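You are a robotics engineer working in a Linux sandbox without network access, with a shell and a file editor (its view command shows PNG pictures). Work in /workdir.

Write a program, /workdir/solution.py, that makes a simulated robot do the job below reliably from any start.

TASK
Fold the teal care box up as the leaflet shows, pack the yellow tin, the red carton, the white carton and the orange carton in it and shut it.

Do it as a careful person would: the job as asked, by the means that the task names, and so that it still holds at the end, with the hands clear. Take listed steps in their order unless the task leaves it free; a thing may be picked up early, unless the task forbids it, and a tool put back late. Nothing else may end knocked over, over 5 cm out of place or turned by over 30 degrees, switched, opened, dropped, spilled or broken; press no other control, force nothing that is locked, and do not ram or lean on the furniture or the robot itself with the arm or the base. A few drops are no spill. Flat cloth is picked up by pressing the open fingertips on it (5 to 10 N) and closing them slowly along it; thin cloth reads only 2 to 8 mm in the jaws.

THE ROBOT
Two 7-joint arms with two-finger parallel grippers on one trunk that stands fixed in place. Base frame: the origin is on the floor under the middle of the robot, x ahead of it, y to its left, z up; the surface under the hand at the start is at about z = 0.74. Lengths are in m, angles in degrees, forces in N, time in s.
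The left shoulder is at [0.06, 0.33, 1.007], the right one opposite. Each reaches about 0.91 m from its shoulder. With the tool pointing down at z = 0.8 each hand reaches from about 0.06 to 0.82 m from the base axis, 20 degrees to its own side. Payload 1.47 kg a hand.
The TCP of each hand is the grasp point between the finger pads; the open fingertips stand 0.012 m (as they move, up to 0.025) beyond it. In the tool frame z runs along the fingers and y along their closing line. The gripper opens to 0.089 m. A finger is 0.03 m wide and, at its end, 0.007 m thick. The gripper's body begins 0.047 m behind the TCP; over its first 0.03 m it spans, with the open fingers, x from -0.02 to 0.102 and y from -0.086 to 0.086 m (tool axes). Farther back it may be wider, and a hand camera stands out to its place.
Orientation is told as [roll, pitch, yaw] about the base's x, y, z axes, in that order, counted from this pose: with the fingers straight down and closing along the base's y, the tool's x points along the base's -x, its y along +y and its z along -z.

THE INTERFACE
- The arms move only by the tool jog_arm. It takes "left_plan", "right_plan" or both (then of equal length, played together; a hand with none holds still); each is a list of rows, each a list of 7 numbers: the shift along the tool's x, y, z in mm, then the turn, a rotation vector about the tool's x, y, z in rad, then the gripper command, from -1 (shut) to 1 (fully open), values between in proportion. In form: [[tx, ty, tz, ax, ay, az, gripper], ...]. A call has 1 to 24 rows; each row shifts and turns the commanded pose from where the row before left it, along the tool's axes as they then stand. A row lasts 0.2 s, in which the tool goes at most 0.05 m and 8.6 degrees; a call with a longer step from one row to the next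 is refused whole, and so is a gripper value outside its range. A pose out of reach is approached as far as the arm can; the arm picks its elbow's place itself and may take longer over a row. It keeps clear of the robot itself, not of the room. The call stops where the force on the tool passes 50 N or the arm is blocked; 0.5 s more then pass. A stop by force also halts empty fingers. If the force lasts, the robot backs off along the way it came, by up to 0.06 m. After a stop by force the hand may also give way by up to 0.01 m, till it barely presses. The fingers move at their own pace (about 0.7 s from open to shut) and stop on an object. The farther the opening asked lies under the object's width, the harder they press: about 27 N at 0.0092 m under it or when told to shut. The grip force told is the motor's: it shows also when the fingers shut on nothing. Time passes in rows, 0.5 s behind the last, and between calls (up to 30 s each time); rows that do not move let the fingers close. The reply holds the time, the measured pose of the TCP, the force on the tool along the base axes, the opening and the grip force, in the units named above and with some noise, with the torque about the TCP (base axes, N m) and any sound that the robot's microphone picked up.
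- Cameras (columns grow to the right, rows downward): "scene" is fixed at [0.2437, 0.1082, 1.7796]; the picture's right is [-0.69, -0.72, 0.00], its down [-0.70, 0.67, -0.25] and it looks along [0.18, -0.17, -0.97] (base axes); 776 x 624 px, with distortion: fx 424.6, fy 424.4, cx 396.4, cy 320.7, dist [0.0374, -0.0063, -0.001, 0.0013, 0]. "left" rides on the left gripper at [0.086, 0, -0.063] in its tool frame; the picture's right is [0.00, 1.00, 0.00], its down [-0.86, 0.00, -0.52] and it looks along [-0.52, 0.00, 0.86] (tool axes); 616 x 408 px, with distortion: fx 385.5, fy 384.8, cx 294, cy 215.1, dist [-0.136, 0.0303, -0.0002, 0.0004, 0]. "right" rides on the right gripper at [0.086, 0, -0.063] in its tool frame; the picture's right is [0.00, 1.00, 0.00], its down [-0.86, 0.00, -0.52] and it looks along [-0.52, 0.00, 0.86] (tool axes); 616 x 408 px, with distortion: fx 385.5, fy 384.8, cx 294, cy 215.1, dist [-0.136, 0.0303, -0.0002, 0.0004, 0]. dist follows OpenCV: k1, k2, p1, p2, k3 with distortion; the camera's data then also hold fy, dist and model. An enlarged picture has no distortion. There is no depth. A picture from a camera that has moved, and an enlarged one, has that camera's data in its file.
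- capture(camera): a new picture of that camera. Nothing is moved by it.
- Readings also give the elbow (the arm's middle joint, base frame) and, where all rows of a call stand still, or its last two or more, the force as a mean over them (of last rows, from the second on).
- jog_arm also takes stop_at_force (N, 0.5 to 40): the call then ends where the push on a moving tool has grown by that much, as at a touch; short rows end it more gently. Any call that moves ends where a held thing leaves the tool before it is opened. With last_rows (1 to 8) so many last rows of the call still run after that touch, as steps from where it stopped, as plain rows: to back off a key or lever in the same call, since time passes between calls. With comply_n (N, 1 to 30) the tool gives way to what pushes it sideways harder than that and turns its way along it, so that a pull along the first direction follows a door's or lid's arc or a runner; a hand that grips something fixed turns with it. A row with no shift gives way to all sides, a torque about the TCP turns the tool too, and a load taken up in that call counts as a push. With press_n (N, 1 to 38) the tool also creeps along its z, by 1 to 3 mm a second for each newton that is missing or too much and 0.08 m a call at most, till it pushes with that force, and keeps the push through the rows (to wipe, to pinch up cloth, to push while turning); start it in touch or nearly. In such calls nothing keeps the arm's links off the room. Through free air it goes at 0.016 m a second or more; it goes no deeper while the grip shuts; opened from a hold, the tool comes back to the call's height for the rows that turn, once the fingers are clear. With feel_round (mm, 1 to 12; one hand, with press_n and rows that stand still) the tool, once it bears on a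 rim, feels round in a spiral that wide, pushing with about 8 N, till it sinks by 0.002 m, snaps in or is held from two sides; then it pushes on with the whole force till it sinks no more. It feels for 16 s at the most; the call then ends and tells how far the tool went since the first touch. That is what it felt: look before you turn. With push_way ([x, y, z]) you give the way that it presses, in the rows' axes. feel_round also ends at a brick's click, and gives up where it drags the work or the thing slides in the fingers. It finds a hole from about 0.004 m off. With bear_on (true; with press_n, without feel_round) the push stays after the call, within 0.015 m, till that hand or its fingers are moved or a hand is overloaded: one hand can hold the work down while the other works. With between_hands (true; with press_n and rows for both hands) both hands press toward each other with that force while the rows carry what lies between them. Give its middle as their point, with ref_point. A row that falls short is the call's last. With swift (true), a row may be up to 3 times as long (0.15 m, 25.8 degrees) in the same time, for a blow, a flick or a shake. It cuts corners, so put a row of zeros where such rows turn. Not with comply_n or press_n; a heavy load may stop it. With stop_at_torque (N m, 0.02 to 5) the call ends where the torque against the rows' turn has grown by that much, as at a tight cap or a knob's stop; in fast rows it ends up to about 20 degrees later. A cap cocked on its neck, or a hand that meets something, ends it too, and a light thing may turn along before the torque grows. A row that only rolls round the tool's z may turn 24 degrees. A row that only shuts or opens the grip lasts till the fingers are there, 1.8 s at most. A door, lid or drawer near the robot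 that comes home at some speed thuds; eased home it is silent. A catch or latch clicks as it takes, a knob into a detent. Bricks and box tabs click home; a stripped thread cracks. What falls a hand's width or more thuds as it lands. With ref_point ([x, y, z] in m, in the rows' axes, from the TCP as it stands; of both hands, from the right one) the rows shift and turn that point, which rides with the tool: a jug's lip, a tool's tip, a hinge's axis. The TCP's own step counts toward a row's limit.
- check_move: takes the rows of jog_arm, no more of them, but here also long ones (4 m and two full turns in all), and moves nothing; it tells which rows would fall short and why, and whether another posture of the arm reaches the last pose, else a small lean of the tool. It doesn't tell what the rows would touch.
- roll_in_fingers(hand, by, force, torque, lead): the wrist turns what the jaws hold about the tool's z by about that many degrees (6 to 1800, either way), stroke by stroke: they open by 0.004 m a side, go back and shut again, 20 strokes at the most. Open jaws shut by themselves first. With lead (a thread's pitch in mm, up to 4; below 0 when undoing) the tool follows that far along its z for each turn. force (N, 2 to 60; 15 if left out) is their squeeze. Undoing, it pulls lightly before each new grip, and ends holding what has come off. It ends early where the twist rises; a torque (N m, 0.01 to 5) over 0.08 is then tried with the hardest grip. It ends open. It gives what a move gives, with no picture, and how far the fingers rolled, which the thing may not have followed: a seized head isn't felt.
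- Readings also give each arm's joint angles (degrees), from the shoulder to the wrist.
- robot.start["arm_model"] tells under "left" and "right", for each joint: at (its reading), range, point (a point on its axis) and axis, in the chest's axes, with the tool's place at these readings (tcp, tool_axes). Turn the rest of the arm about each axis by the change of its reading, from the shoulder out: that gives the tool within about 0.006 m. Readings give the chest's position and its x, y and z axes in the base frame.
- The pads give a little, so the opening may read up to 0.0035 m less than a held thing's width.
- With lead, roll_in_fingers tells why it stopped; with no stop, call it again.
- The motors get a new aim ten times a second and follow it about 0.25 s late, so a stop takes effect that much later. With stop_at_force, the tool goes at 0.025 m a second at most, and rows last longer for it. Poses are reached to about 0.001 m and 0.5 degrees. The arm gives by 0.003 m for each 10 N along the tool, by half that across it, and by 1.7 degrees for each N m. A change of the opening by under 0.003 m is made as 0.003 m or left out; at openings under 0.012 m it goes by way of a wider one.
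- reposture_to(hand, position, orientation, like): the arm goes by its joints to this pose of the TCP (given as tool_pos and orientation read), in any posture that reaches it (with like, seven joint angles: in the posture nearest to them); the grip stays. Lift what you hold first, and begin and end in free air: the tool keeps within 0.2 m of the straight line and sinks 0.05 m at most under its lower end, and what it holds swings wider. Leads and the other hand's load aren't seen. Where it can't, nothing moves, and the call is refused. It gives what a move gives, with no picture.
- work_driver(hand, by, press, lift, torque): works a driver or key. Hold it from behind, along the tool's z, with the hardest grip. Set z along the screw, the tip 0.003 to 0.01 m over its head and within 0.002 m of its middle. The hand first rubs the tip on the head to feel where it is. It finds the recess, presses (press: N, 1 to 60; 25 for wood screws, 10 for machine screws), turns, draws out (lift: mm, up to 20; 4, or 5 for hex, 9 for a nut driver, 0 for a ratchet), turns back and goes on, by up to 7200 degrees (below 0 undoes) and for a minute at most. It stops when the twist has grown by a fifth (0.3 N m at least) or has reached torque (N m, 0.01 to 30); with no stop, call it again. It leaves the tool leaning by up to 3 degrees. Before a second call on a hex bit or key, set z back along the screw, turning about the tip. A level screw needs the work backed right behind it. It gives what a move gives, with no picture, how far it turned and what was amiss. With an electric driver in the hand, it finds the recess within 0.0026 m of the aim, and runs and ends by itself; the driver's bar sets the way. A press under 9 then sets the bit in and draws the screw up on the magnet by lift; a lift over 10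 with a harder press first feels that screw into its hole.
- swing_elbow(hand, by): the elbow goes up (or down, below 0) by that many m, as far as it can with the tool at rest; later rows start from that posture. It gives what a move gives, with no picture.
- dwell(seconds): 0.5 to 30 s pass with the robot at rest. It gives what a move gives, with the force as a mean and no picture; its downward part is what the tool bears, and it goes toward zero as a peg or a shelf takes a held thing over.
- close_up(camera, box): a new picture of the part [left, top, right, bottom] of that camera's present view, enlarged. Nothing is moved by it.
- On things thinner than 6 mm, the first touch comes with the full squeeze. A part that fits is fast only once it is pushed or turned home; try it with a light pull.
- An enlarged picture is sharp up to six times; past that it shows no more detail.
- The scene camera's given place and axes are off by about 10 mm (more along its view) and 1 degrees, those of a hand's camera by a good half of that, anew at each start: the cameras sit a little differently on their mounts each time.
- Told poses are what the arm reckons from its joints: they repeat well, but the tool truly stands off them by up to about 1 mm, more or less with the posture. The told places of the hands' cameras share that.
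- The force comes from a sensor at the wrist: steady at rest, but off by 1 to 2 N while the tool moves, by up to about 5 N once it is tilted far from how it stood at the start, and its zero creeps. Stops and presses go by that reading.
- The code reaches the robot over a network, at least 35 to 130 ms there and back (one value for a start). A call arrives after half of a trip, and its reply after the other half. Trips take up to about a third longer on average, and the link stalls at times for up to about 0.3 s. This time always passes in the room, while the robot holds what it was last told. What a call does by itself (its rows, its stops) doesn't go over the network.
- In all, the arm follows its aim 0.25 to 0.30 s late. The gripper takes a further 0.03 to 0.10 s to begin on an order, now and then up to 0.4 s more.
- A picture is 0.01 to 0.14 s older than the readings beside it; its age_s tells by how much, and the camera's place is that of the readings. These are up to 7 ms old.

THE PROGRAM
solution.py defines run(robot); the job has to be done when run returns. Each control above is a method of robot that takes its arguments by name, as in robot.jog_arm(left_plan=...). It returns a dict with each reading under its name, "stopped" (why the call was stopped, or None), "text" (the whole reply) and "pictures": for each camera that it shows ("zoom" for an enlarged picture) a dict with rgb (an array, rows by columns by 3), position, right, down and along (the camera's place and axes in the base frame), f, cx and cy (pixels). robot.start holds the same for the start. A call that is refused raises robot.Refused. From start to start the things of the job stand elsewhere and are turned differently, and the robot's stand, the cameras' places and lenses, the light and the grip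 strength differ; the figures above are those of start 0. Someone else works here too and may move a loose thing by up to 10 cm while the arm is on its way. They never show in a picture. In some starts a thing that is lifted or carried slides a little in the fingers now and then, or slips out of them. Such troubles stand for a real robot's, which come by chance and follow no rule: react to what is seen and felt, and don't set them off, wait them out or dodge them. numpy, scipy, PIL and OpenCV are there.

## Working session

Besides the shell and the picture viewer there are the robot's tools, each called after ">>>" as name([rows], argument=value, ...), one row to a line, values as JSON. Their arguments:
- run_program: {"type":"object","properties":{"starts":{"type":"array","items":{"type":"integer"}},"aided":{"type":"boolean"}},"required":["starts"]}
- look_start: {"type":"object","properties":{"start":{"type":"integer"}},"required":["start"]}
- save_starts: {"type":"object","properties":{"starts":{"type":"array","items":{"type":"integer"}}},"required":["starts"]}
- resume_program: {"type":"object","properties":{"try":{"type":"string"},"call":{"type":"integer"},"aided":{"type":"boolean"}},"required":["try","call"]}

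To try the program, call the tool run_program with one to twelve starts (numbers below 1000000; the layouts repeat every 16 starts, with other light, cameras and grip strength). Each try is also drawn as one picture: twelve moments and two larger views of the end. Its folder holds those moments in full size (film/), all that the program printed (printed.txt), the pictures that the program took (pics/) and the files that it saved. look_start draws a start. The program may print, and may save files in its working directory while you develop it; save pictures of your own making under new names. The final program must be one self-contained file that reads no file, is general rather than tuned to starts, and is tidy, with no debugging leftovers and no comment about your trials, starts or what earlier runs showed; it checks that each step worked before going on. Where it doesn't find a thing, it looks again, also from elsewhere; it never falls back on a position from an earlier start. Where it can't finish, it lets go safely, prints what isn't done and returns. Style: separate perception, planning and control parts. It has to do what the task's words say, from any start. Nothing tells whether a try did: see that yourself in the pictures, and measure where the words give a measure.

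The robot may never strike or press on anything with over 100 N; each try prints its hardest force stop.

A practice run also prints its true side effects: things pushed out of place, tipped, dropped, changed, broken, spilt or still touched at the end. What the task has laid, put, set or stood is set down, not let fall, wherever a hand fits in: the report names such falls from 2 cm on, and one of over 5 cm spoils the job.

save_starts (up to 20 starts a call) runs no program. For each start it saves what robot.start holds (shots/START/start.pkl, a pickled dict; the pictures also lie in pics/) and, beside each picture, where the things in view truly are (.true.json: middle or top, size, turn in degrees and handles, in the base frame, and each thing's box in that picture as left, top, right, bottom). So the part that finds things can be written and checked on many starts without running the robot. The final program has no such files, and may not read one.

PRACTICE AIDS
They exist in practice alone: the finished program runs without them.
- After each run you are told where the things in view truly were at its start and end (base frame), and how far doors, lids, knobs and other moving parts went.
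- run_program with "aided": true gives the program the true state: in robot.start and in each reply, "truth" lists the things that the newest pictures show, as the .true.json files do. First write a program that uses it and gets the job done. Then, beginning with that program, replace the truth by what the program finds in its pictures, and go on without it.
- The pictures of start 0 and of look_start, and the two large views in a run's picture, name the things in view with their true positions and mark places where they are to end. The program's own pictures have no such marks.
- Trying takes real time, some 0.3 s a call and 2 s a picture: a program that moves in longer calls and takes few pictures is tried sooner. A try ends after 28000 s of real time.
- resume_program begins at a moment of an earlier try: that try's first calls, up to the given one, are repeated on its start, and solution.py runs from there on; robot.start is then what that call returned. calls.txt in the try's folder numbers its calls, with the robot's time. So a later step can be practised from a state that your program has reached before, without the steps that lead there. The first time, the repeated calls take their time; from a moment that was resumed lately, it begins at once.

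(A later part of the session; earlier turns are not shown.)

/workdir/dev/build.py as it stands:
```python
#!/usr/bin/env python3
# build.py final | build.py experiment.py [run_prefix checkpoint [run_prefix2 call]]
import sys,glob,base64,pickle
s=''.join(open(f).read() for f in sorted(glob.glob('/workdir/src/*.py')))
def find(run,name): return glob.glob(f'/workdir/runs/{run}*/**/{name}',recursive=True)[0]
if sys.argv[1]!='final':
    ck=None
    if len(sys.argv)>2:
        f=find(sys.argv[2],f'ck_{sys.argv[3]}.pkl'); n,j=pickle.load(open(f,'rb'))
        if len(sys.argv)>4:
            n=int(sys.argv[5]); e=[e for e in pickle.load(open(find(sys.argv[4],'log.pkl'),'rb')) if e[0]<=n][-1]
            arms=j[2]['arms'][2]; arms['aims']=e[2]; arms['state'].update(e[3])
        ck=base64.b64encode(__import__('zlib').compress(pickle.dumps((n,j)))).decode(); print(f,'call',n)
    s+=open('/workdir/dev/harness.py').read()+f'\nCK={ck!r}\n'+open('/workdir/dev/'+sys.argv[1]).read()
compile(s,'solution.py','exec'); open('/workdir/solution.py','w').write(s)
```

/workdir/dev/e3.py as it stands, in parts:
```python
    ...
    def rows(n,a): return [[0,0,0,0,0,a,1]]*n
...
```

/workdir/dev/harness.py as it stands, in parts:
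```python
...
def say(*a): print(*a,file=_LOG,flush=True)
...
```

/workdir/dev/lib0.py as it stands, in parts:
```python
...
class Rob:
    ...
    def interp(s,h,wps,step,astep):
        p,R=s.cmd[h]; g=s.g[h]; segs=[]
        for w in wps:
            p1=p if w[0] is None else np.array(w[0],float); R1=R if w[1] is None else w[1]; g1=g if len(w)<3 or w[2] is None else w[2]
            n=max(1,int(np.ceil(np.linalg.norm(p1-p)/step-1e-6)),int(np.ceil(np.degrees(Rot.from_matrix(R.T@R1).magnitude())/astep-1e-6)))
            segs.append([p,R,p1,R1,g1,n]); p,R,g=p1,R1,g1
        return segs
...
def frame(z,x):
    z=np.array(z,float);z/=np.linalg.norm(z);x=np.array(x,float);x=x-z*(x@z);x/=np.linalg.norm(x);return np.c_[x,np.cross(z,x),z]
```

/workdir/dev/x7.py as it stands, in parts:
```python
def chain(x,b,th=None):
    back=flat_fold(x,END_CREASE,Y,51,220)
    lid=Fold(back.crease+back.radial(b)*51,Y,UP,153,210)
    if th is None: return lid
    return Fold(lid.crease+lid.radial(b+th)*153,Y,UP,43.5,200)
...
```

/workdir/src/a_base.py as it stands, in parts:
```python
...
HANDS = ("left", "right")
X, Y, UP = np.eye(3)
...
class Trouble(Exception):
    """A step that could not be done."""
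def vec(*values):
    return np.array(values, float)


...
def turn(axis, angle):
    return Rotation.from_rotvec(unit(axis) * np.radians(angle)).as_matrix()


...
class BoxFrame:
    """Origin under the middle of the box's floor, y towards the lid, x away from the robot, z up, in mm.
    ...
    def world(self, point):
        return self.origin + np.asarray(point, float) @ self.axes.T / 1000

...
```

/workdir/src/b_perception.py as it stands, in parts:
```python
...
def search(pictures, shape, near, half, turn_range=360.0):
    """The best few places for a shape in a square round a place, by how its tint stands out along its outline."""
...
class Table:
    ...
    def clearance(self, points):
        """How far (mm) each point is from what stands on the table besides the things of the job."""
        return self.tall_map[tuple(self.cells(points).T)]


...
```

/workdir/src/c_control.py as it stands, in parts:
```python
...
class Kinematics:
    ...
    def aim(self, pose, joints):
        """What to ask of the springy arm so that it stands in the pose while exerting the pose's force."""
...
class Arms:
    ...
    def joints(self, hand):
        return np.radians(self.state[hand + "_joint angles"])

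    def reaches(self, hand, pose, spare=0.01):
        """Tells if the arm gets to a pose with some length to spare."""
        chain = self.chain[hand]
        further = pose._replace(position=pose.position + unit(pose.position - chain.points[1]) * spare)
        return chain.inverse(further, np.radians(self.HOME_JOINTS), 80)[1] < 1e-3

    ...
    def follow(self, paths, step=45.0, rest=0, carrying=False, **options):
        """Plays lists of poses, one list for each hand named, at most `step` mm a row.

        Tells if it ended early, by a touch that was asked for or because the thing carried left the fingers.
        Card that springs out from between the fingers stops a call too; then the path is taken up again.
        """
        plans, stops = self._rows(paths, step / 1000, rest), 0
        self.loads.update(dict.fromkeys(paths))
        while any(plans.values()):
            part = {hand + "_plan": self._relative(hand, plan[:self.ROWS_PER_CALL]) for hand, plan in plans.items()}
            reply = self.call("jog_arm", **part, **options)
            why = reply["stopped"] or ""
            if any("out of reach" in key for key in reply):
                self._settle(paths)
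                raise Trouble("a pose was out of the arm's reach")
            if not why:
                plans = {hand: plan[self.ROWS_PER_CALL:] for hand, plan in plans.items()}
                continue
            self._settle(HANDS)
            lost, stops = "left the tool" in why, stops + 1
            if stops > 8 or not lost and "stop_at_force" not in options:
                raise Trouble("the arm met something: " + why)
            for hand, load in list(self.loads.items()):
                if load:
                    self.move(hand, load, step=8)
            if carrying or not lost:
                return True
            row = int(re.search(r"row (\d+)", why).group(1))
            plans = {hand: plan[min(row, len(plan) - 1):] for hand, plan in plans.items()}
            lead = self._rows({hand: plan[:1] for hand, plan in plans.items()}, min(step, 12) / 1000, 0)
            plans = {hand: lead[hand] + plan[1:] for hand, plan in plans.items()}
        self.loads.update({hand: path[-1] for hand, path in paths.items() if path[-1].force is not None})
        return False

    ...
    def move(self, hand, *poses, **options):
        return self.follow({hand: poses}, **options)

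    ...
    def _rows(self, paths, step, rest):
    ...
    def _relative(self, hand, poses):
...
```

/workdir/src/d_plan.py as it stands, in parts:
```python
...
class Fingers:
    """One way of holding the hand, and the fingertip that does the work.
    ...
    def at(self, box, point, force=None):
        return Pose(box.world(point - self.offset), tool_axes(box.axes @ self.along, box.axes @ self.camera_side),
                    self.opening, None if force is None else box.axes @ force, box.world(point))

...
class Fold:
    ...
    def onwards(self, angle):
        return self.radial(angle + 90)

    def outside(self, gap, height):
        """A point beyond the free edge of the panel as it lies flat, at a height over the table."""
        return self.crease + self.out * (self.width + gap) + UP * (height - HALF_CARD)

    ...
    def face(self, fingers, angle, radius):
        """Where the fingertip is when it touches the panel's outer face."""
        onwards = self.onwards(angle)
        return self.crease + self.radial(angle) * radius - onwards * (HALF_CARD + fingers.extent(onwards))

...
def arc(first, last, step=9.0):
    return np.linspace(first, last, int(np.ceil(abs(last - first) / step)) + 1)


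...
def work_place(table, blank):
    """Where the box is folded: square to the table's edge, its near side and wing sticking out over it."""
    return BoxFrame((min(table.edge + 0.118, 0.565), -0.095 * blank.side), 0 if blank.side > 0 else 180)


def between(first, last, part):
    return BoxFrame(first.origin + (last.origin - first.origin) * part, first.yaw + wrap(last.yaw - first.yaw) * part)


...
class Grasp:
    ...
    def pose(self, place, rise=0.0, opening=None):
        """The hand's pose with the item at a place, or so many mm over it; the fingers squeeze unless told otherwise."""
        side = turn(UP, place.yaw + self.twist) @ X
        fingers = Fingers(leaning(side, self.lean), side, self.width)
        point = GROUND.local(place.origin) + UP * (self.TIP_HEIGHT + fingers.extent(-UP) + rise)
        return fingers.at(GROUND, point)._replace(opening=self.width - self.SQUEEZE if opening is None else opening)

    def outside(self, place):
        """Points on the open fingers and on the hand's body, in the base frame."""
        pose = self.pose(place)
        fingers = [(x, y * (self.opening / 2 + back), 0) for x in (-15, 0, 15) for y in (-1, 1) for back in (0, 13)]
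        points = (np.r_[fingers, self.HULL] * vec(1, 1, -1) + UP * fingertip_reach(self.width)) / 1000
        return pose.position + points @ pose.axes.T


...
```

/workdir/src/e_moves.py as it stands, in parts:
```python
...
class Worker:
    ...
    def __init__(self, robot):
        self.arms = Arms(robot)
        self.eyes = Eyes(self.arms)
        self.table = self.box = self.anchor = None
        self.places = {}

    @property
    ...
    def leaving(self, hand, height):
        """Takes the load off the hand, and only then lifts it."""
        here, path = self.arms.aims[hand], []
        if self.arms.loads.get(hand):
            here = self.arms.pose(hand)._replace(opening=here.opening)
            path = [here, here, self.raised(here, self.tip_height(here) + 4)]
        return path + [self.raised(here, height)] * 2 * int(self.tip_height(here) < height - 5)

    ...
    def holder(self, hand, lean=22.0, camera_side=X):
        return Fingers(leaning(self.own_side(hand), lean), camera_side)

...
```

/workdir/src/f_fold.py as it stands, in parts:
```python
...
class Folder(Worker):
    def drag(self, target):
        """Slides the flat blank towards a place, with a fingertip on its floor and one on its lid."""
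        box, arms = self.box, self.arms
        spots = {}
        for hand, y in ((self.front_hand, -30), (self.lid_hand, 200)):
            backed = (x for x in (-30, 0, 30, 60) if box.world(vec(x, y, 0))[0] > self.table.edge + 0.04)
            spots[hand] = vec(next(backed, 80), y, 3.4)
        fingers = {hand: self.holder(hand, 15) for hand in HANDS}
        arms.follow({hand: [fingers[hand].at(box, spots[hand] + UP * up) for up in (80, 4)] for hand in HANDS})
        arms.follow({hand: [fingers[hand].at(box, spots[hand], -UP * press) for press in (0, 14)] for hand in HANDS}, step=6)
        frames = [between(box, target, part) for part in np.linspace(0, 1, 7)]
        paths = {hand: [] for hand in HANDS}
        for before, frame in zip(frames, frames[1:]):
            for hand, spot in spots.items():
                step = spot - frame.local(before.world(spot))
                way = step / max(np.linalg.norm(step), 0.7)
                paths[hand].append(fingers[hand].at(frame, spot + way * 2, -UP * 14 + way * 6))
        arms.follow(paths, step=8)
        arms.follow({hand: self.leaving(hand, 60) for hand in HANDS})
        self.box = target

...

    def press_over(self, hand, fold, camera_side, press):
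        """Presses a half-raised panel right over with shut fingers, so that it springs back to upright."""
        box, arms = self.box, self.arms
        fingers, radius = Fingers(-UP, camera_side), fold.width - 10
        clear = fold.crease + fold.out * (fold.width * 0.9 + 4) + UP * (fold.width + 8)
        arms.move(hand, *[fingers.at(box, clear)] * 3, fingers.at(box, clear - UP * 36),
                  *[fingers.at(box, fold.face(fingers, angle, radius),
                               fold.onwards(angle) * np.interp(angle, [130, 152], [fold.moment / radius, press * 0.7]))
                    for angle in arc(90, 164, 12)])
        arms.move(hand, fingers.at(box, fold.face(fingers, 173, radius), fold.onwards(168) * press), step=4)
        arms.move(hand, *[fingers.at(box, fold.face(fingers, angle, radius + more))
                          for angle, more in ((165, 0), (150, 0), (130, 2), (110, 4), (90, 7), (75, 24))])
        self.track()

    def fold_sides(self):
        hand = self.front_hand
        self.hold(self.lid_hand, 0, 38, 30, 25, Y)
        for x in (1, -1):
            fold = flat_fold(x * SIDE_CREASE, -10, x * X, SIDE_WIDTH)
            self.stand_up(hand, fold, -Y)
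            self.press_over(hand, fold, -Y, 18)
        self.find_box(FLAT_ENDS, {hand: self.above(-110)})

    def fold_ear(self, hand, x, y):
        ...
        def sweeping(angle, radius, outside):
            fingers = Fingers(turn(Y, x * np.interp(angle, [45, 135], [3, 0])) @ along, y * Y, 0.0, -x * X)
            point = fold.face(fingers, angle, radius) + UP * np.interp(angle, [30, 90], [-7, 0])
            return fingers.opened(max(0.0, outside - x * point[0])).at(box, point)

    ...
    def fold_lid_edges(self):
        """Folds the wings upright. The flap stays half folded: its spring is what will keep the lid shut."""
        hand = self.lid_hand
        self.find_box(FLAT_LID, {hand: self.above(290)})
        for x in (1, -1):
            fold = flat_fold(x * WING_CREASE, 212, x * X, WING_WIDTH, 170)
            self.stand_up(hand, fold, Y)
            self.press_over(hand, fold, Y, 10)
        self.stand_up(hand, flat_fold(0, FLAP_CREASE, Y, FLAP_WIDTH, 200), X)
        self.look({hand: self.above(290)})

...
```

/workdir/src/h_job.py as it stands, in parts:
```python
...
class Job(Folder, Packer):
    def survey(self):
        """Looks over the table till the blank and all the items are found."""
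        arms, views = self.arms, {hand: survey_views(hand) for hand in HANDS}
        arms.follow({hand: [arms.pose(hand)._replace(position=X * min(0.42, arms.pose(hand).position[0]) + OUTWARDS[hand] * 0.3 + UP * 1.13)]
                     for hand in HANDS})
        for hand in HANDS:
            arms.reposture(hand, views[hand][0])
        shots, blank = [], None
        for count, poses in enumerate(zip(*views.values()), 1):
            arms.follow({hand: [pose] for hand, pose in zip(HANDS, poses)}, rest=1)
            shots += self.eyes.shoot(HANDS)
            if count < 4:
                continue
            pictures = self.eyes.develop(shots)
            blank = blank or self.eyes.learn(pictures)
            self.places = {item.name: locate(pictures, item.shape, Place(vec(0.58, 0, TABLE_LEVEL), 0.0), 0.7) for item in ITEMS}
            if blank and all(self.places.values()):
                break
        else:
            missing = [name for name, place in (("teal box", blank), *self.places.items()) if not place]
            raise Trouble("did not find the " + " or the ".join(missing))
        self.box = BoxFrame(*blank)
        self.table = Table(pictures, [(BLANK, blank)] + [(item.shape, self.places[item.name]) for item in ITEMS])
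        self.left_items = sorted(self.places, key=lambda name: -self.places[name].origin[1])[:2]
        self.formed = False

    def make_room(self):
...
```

>>> resume_program(try="060_start16", call=54, aided=true)

```text
start 16: the program ran to its end; ended at 98 s after 92 calls; force stops 0; side effects: none; picture: runs/062_start16/film.png
truly, at the start (base frame, m): teal care box middle [0.568, 0.122, 0.741], turned 160.0 degrees; yellow tin middle [0.351, 0.174, 0.75], turned -166.0 degrees; teal care box inside top [0.567, 0.12, 0.743], turned 160.0 degrees; red carton middle [0.415, 0.313, 0.75], turned -92.0 degrees; white carton middle [0.584, -0.296, 0.749], turned 168.0 degrees; orange carton middle [0.397, -0.336, 0.75], turned -147.0 degrees; teal care box right side middle [0.448, 0.164, 0.741], turned to 0.0 degrees (shut 90.0, open 0.0); teal care box right front ear middle [0.484, 0.265, 0.741], turned to -0.0 degrees (shut 90.0, open 0.0); teal care box lid flap middle [0.466, -0.168, 0.741], turned to 0.0 degrees (shut 90.0, open 0.0); teal care box right back ear middle [0.413, 0.063, 0.741], turned to 0.0 degrees (shut 90.0, open 0.0); teal care box lid middle [0.498, -0.076, 0.741], turned to 0.0 degrees (shut 90.0, open 0.0); teal care box right lid wing middle [0.387, -0.04, 0.741], turned to 0.0 degrees (shut 90.0, open 0.0); teal care box front wall middle [0.604, 0.223, 0.741], turned to -0.0 degrees (shut 90.0, open 0.0); teal care box back wall middle [0.532, 0.02, 0.741], turned to -0.0 degrees (shut 90.0, open 0.0); teal care box wall top middle [0.613, 0.25, 0.741], turned to -0.0 degrees (shut 90.0, open 0.0); teal care box left lid wing middle [0.607, -0.118, 0.741], turned to 0.0 degrees (shut 90.0, open 0.0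)
truly, at the end (base frame, m): teal care box middle [0.471, 0.1, 0.741], turned 169.0 degrees; teal care box inside top [0.471, 0.099, 0.743], turned 169.0 degrees; red carton middle [0.391, 0.41, 0.75], turned -91.0 degrees; white carton middle [0.582, -0.34, 0.749], turned 168.0 degrees; orange carton middle [0.397, -0.336, 0.75], turned -147.0 degrees; teal care box inner wall middle [0.502, 0.262, 0.742], turned to -0.0 degrees (shut 90.0, open 0.0); teal care box wall top middle [0.497, 0.234, 0.742], turned to 0.0 degrees (shut 90.0, open 0.0); teal care box front wall middle [0.491, 0.206, 0.742], turned to 0.0 degrees (shut 90.0, open 0.0); teal care box right front ear middle [0.366, 0.23, 0.742], turned to 0.0 degrees (shut 90.0, open 0.0); teal care box lid flap middle [0.414, -0.201, 0.742], turned to 0.2 degrees (shut 90.0, open 0.0); teal care box right side middle [0.346, 0.124, 0.742], turned to 0.2 degrees (shut 90.0, open 0.0); teal care box left lid wing middle [0.546, -0.13, 0.742], turned to 0.2 degrees (shut 90.0, open 0.0); teal care box lid middle [0.432, -0.105, 0.742], turned to -0.0 degrees (shut 90.0, open 0.0); teal care box left front ear middle [0.616, 0.182, 0.742], turned to 0.0 degrees (shut 90.0, open 0.0); teal care box right lid wing middle [0.317, -0.087, 0.742], turned to 0.4 degrees (shut 90.0, open 0.0); teal care box left side middle [0.596, 0.077, 0.742], turned to 0.1 degrees (shut 90.0, open 0.0)
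truly, parts that move: teal care box right side turns from 90 (shut) to 0 (open) degrees: 0 at the start, 0 to 0.2 on the way, 0.2 at the end; teal care box right front ear turns from 90 (shut) to 0 (open) degrees: -0 at the start, -0 to -0 on the way, 0 at the end; teal care box lid flap turns from 90 (shut) to 0 (open) degrees: 0 at the start, 0 to 0.2 on the way, 0.2 at the end; teal care box right back ear turns from 90 (shut) to 0 (open) degrees: 0 at the start, 0 to 0.1 on the way, 0.1 at the end; teal care box lid turns from 90 (shut) to 0 (open) degrees: 0 at the start, 0 to 0 on the way, -0 at the end; teal care box right lid wing turns from 90 (shut) to 0 (open) degrees: 0 at the start, 0 to 0.4 on the way, 0.4 at the end; teal care box front wall turns from 90 (shut) to 0 (open) degrees: -0 at the start, -0 to -0 on the way, 0 at the end; teal care box back wall turns from 90 (shut) to 0 (open) degrees: -0 at the start, -0 to -0 on the way, 0 at the end
```

```bash
cd /workdir; dev/l | cut -c1-260
```

```text
/workdir/runs/062_start16
(0, 0, 10) every row is in reach
(0, 0, 45) every row is in reach
(10, -30, 30) every row is in reach
80.5 [-23.3, 12.4, 52.2, 150.8, 14.1, 15.0, 14.9] [0.1632, -0.3291, 1.2858] [0.387, -0.11, 0.7665] [4.8, 1.7, 9.6] None
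81.3 [-24.2, 11.7, 53.3, 151.2, 15.2, 15.8, 14.1] [0.1589, -0.3289, 1.2879] [0.3829, -0.1118, 0.7673] [1.7, 0.8, 2.9] None
82.1 [-25.4, 10.5, 54.7, 151.2, 16.9, 17.2, 13.2] [0.153, -0.3271, 1.2902] [0.3806, -0.1123, 0.7711] [-0.1, 0.2, -0.4] None
82.9 [-26.8, 8.9, 56.5, 151.1, 19.0, 18.6, 11.8] [0.146, -0.3239, 1.2919] [0.3806, -0.1124, 0.7766] [0.1, 0.1, -0.2] None
83.7 [-28.4, 6.5, 58.6, 150.9, 22.4, 20.6, 9.7] [0.1338, -0.3191, 1.2951] [0.3808, -0.1122, 0.7843] [0.0, -0.2, -0.2] None
84.5 [-29.4, 4.1, 60.0, 150.5, 25.6, 22.9, 7.7] [0.1231, -0.314, 1.2967] [0.3819, -0.1125, 0.7923] [-0.2, 0.0, -0.5] None
85.3 [-30.0, 0.8, 60.9, 150.1, 29.7, 25.7, 5.0] [0.1089, -0.3049, 1.3] [0.3809, -0.1122, 0.8011] [-0.3, 0.1, -0.4] None
86.0 [-29.7, -2.7, 60.7, 149.5, 33.3, 29.0, 2.7] [0.093, -0.2959, 1.3009] [0.3812, -0.1126, 0.8113] [0.0, 0.3, -0.2] None
86.8 [-28.3, -8.8, 58.9, 148.5, 37.9, 35.1, 0.2] [0.0651, -0.2819, 1.301] [0.3805, -0.1124, 0.8314] [0.3, 0.0, -0.5] None
87.7 [-29.9, -2.4, 60.7, 149.4, 32.9, 29.0, 2.9] [0.094, -0.2971, 1.3011] [0.3816, -0.1124, 0.8112] [0.0, -0.4, -0.1] None
88.4 [-26.7, -7.8, 60.2, 152.2, 41.0, 30.6, -1.2] [0.068, -0.2831, 1.3011] [0.3615, -0.1121, 0.8113] [0.0, 0.0, -0.4] None
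89.2 [-24.4, -13.5, 60.7, 154.9, 48.5, 33.1, -4.6] [0.0389, -0.2701, 1.298] [0.3409, -0.1122, 0.8116] [0.0, -0.1, -0.2] None
90.0 [-23.8, -15.5, 57.2, 156.5, 49.8, 34.9, -8.4] [0.0309, -0.269, 1.2968] [0.3407, -0.1315, 0.8114] [0.0, -0.1, -0.3] None
90.8 [-20.8, -25.7, 51.4, 155.0, 48.8, 46.2, -6.8] [-0.016, -0.2568, 1.285] [0.3405, -0.1323, 0.851] [0.1, -0.1, 0.0] None
91.6 [-23.4, -15.4, 56.7, 156.5, 49.1, 34.8, -8.0] [0.0321, -0.27, 1.297] [0.3407, -0.1326, 0.8112] [-0.4, -0.4, -0.5] None
55 95s  |F [-172.4 -126.3 192.0] F[0.1 -0.0 0.1] w0 |L [29.4 437.2 199.5] F[-0.2 0.2 -0.1] w0 | d[-84 53] 8
0.35 -0.095 | lean-3 ear 0.008 ear ok | lean10 ear 0.004 ear ok | scoop ok down ok | scoop ok down ok
0.35 -0.06 | lean-3 ear 0.063 ear ok | lean10 ear ok ear ok | scoop ok down ok | scoop ok down ok
0.35 -0.03 | lean-3 ear 0.042 ear ok | lean10 ear ok ear ok | scoop ok down ok | scoop ok down ok
0.37 -0.095 | lean-3 ear 0.053 ear ok | lean10 ear ok ear ok | scoop ok down ok | scoop ok down ok
0.37 -0.06 | lean-3 ear 0.044 ear ok | lean10 ear ok ear ok | scoop ok down ok | scoop ok down ok
0.37 -0.03 | lean-3 ear ok ear ok | lean10 ear ok ear ok | scoop ok down ok | scoop ok down ok
0.39 -0.095 | lean-3 ear 0.035 ear ok | lean10 ear ok ear ok | scoop ok down ok | scoop ok down ok
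0.39 -0.06 | lean-3 ear 0.02 ear ok | lean10 ear ok ear ok | scoop ok down ok | scoop ok down ok
0.39 -0.03 | lean-3 ear ok ear ok | lean10 ear ok ear ok | scoop ok down ok | scoop ok down ok
```

```bash
cd /workdir; cat > dev/x17.py <<'E'
def experiment(job):
    a=job.arms; R=a.robot.r
    aims0=dict(a.aims); poses0={h:a.pose(h) for h in HANDS}
    a.loads={h:aims0[h] for h in HANDS}
    def attempt(name,paths,**k):
        saved=dict(a.aims); plans=a._rows(paths,k.get('step',45)/1000,0); rows={h:np.round(a._relative(h,p),3).tolist() for h,p in plans.items()}; a.aims.update(saved)
        say(name,rows['right'][:2])
        try: a.follow(paths,**k); say('  ok',a.state['right_joint angles'])
        except Trouble as e: say('  FAIL',a.state['right_joint angles'],a.state['right_tool_pos'])
    def reload():
        a.follow({h:[poses0[h]._replace(position=poses0[h].position+UP*.004,opening=0),poses0[h]._replace(opening=0),aims0[h]] for h in HANDS},step=3)
        a.loads={h:aims0[h] for h in HANDS}
    attempt('right only',{'right':job.leaving('right',30)})
    reload(); attempt('both',{h:job.leaving(h,30) for h in HANDS})
    reload(); attempt('both small',{h:job.leaving(h,30) for h in HANDS},step=4)
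    reload(); attempt('both straight up',{h:[a.aims[h]._replace(position=a.aims[h].position+UP*.04)] for h in HANDS})
E
python3 dev/build.py x17.py 060_start16 s1 060_start16 54
```

```text
/workdir/runs/060_start16/ck_s1.pkl call 54
```

>>> resume_program(try="060_start16", call=54, aided=false)

```text
start 16: the program ran to its end; ended at 97 s after 7 calls; force stops 0; side effects: none; picture: runs/063_start16/film.png
truly, at the start (base frame, m): teal care box middle [0.568, 0.122, 0.741], turned 160.0 degrees; yellow tin middle [0.351, 0.174, 0.75], turned -166.0 degrees; teal care box inside top [0.567, 0.12, 0.743], turned 160.0 degrees; red carton middle [0.415, 0.313, 0.75], turned -92.0 degrees; white carton middle [0.584, -0.296, 0.749], turned 168.0 degrees; orange carton middle [0.397, -0.336, 0.75], turned -147.0 degrees; teal care box right side middle [0.448, 0.164, 0.741], turned to 0.0 degrees (shut 90.0, open 0.0); teal care box right front ear middle [0.484, 0.265, 0.741], turned to -0.0 degrees (shut 90.0, open 0.0); teal care box lid flap middle [0.466, -0.168, 0.741], turned to 0.0 degrees (shut 90.0, open 0.0); teal care box right back ear middle [0.413, 0.063, 0.741], turned to 0.0 degrees (shut 90.0, open 0.0); teal care box lid middle [0.498, -0.076, 0.741], turned to 0.0 degrees (shut 90.0, open 0.0); teal care box right lid wing middle [0.387, -0.04, 0.741], turned to 0.0 degrees (shut 90.0, open 0.0); teal care box front wall middle [0.604, 0.223, 0.741], turned to -0.0 degrees (shut 90.0, open 0.0); teal care box back wall middle [0.532, 0.02, 0.741], turned to -0.0 degrees (shut 90.0, open 0.0); teal care box wall top middle [0.613, 0.25, 0.741], turned to -0.0 degrees (shut 90.0, open 0.0); teal care box left lid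 wing middle [0.607, -0.118, 0.741], turned to 0.0 degrees (shut 90.0, open 0.0)
truly, at the end (base frame, m): teal care box middle [0.469, 0.099, 0.742], turned 169.0 degrees; yellow tin middle [0.511, 0.421, 0.75], turned -166.0 degrees; teal care box inside top [0.469, 0.097, 0.743], turned 169.0 degrees; red carton middle [0.391, 0.41, 0.75], turned -91.0 degrees; white carton middle [0.582, -0.34, 0.749], turned 168.0 degrees; orange carton middle [0.397, -0.336, 0.75], turned -147.0 degrees; teal care box right side middle [0.344, 0.123, 0.742], turned to 0.2 degrees (shut 90.0, open 0.0); teal care box lid middle [0.43, -0.107, 0.741], turned to 0.0 degrees (shut 90.0, open 0.0); teal care box right lid wing middle [0.315, -0.088, 0.742], turned to 0.4 degrees (shut 90.0, open 0.0); teal care box lid flap middle [0.412, -0.202, 0.742], turned to 0.2 degrees (shut 90.0, open 0.0); teal care box right front ear middle [0.364, 0.228, 0.742], turned to 0.0 degrees (shut 90.0, open 0.0); teal care box front wall middle [0.489, 0.205, 0.741], turned to 0.0 degrees (shut 90.0, open 0.0); teal care box back wall middle [0.449, -0.006, 0.742], turned to -0.0 degrees (shut 90.0, open 0.0); teal care box right back ear middle [0.325, 0.018, 0.742], turned to 0.1 degrees (shut 90.0, open 0.0); teal care box wall top middle [0.494, 0.233, 0.742], turned to 0.0 degrees (shut 90.0, open 0.0); teal care box left lid wing middle [0.544, -0.131, 0.742], turned to 0.2 degrees (shut 90.0, open 0.0)
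truly, parts that move: teal care box right side turns from 90 (shut) to 0 (open) degrees: 0 at the start, 0 to 0.2 on the way, 0.2 at the end; teal care box right front ear turns from 90 (shut) to 0 (open) degrees: -0 at the start, -0 to -0 on the way, 0 at the end; teal care box lid flap turns from 90 (shut) to 0 (open) degrees: 0 at the start, 0 to 0.2 on the way, 0.2 at the end; teal care box right back ear turns from 90 (shut) to 0 (open) degrees: 0 at the start, 0 to 0.1 on the way, 0.1 at the end; teal care box lid turns from 90 (shut) to 0 (open) degrees: 0 at the start, 0 to 0 on the way, 0 at the end; teal care box right lid wing turns from 90 (shut) to 0 (open) degrees: 0 at the start, 0 to 0.4 on the way, 0.4 at the end; teal care box front wall turns from 90 (shut) to 0 (open) degrees: -0 at the start, -0 to -0 on the way, 0 at the end; teal care box back wall turns from 90 (shut) to 0 (open) degrees: -0 at the start, -0 to -0 on the way, -0 at the end
```

```bash
cd /workdir; dev/l | cut -c1-260
```

```text
/workdir/runs/063_start16
right only [[7.011, -4.643, -6.448, 0.01, 0.017, -0.005, -1.0], [0.0, 0.0, 0.0, -0.0, 0.0, 0.0, -1.0]]
55 81s  |L [-93.8 272.1 29.5] F[-0.2 -0.0 -0.4] w0 |
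  ok [-29.7, 5.2, 60.1, 150.1, 24.1, 21.1, 8.6]
56 84s  |F [-166.5 55.5 2.3] F[5.6 -2.9 11.8] w0 |L [-94.5 272.6 2.6] F[2.8 -3.2 16.0] w0 |
both [[5.917, -4.31, -6.409, 0.01, 0.02, -0.006, -1.0], [0.0, 0.0, 0.0, 0.0, 0.0, -0.0, -1.0]]
57 86s  |F [-165.7 56.5 29.6] F[-0.0 -0.1 -0.2] w0 |L [-95.4 273.7 29.3] F[-0.2 0.1 -0.2] w0 |
  ok [-30.2, 4.6, 60.8, 150.4, 25.0, 21.4, 8.0]
58 90s  |F [-167.0 55.6 2.5] F[4.1 -3.2 13.3] w0 |L [-94.8 273.3 2.9] F[4.7 -3.0 12.9] w0 |
both small [[1.806, -1.298, -2.272, 0.003, 0.007, -0.002, -1.0], [1.823, -1.302, -2.256, 0.003, 0.007, -0.002, -1.0]]
59 93s  |F [-166.2 55.9 30.0] F[-0.1 -0.1 -0.1] w0 |L [-95.7 274.0 29.6] F[-0.3 -0.1 -0.4] w0 |
  ok [-30.1, 4.5, 60.7, 150.5, 25.2, 21.4, 7.9]
60 96s  |F [-167.3 55.4 2.4] F[2.9 -3.6 13.5] w0 |L [-94.9 273.6 2.9] F[3.4 -3.9 13.5] w0 |
both straight up [[-0.773, -10.017, -38.718, 0.0, 0.0, 0.0, -1.0]]
61 97s  |F [-174.8 57.9 34.3] F[0.0 0.3 -0.3] w0 |L [-100.8 279.1 35.5] F[0.0 -0.2 -0.2] w0 |
  ok [-36.2, 1.2, 67.2, 150.6, 28.8, 24.9, 5.8]
```

```bash
cd /workdir
python3 - <<'E'
import re
def sub(f,a,b):
    s=open(f).read(); assert s.count(a)==1,(f,a,s.count(a)); open(f,'w').write(s.replace(a,b))
sub('src/c_control.py','''        plans, stops = self._rows(paths, step / 1000, rest), 0
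        self.loads.update(dict.fromkeys(paths))
''','''        plans, stops = self._rows(paths, step / 1000, rest), 0
        unloading = any(self.loads.get(hand) and path[0].force is None for hand, path in paths.items())
        self.loads.update(dict.fromkeys(paths))
''')
sub('src/c_control.py','''            lost, stops = "left the tool" in why, stops + 1
            if stops > 8 or not lost and "stop_at_force" not in options:
                raise Trouble("the arm met something: " + why)
            for hand, load in list(self.loads.items()):
                if load:
                    self.move(hand, load, step=8)
            if carrying or not lost:
                return True
            row = int(re.search(r"row (\\d+)", why).group(1))
            plans = {hand: plan[min(row, len(plan) - 1):] for hand, plan in plans.items()}
            lead = self._rows({hand: plan[:1] for hand, plan in plans.items()}, min(step, 12) / 1000, 0)
''','''            row, stops = int(next(iter(re.findall(r"row (\\d+)", why)), self.ROWS_PER_CALL)), stops + 1
            harmless = "left the tool" in why or unloading and stops == 1 and row <= 2
            if stops > 8 or not harmless and "stop_at_force" not in options:
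                raise Trouble("the arm met something: " + why)
            for hand, load in list(self.loads.items()):
                if load:
                    self.move(hand, load, step=8)
            if carrying or not harmless:
                return True
            plans = {hand: plan[min(row, len(plan) - 1):] for hand, plan in plans.items()}
            lead = self._rows({hand: plan[:1] for hand, plan in plans.items()}, min(step, 8) / 1000, 0)
''')
sub('src/d_plan.py','''    return BoxFrame((min(table.edge + 0.118, 0.565), -0.095 * blank.side), 0 if blank.side > 0 else 180)
''','''    x = min(table.edge + 0.118, 0.565)
    return BoxFrame((x, -np.interp(x, [0.37, 0.45], [0.05, 0.095]) * blank.side), 0 if blank.side > 0 else 180)
''')
sub('src/f_fold.py','''    def drag(self, target):
        """Slides the flat blank towards a place, with a fingertip on its floor and one on its lid."""
        box, arms = self.box, self.arms
        spots = {}
        for hand, y in ((self.front_hand, -30), (self.lid_hand, 200)):
            backed = (x for x in (-30, 0, 30, 60) if box.world(vec(x, y, 0))[0] > self.table.edge + 0.04)
            spots[hand] = vec(next(backed, 80), y, 3.4)
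        fingers = {hand: self.holder(hand, 15) for hand in HANDS}
        arms.follow({hand: [fingers[hand].at(box, spots[hand] + UP * up) for up in (80, 4)] for hand in HANDS})
        arms.follow({hand: [fingers[hand].at(box, spots[hand], -UP * press) for press in (0, 14)] for hand in HANDS}, step=6)
        frames = [between(box, target, part) for part in np.linspace(0, 1, 7)]
''','''    def drag_spot(self, hand, fingers, target):
        """Where a hand presses to slide the blank: far out on its end, but over the table and within reach."""
        for y in (305, 260, 220, 180) if hand == self.lid_hand else (-165, -110, -55, -10):
            for x in (0, -30, 30, -60, 60):
                spot = vec(x, y, 3.4)
                points = np.array([frame.world(spot) for frame in (self.box, target)])
                if ((points[:, 0] > self.table.edge + 0.04).all() and (self.table.clearance(points) > 150).all()
                        and self.arms.reaches(hand, fingers.at(self.box, spot))):
                    return spot
        raise Trouble("the blank is out of reach")

    def drag(self, target):
        """Slides the flat blank towards a place with a fingertip on each end. The tips slip, so they go a bit further."""
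        box, arms = self.box, self.arms
        fingers = {hand: self.holder(hand, 10) for hand in HANDS}
        spots = {hand: self.drag_spot(hand, fingers[hand], target) for hand in HANDS}
        arms.follow({hand: [fingers[hand].at(box, spots[hand] + UP * up) for up in (80, 4)] for hand in HANDS})
        arms.follow({hand: [fingers[hand].at(box, spots[hand], -UP * press) for press in (0, 14)] for hand in HANDS}, step=6)
        frames = [between(box, target, part) for part in np.linspace(0, 1.1, 7)]
''')
sub('src/f_fold.py','''    def press_over(self, hand, fold, camera_side, press):
''','''    def press_over(self, hand, fold, camera_side, last, press):
''')
sub('src/f_fold.py','''        clear = fold.crease + fold.out * (fold.width * 0.9 + 4) + UP * (fold.width + 8)
        arms.move(hand, *[fingers.at(box, clear)] * 3, fingers.at(box, clear - UP * 36),
''','''        arms.move(hand, *[fingers.at(box, fold.outside(9, fold.width + 10))] * 3, fingers.at(box, fold.outside(9, 14)),
''')
sub('src/f_fold.py','''                    for angle in arc(90, 164, 12)])
        arms.move(hand, fingers.at(box, fold.face(fingers, 173, radius), fold.onwards(168) * press), step=4)
''','''                    for angle in arc(55, last - 8, 12)])
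        arms.move(hand, fingers.at(box, fold.face(fingers, last, radius), fold.onwards(last - 4) * press), step=4)
''')
sub('src/f_fold.py','''            self.press_over(hand, fold, -Y, 18)''','''            self.press_over(hand, fold, -Y, 167, 18)''')
sub('src/f_fold.py','''            self.press_over(hand, fold, Y, 10)''','''            self.press_over(hand, fold, Y, 173, 10)''')
sub('src/f_fold.py','''((165, 0), (150, 0), (130, 2), (110, 4), (90, 7), (75, 24))''','''((last - 8, 0), (150, 0), (130, 2), (110, 4), (90, 7), (75, 24))''')
sub('src/f_fold.py','''            fingers = Fingers(turn(Y, x * np.interp(angle, [45, 135], [3, 0])) @ along, y * Y, 0.0, -x * X)
''','''            outwards = np.interp(angle, [-45, 15, 45, 135], [3 if x > 0 else -10, 3, 3, 0])
            fingers = Fingers(turn(Y, x * outwards) @ along, y * Y, 0.0, -x * X)
''')
sub('src/e_moves.py','''        self.places = {}
''','''        self.places, self.left_items = {}, []
        self.formed = False
''')
sub('src/h_job.py','''        self.formed = False
''','')
E
cat >> dev/harness.py <<'E'
def probe_paths(job,fn):
    """runs fn with follow() replaced by check_move"""
    a=job.arms; R=a.robot.r; out=[]; f0=a.follow
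    def fake(paths,**k):
        for h,p in paths.items():
            here=a.aims[h]; p=[a.chain[h].aim(x,a.joints(h)) for x in p]
            for i in range(0,len(p),23):
                t=R.check_move(**{h+'_plan':a._relative(h,[p[0]._replace(position=p[0].position+UP*.1)]+p[i:i+23])})['text']; a.aims[h]=here
                if 'every row' not in t: out.append(t[:150])
    a.follow=fake
    try: fn()
    finally: del a.follow
    return out
E
python3 dev/build.py all.py
```

```text
(no output)
```

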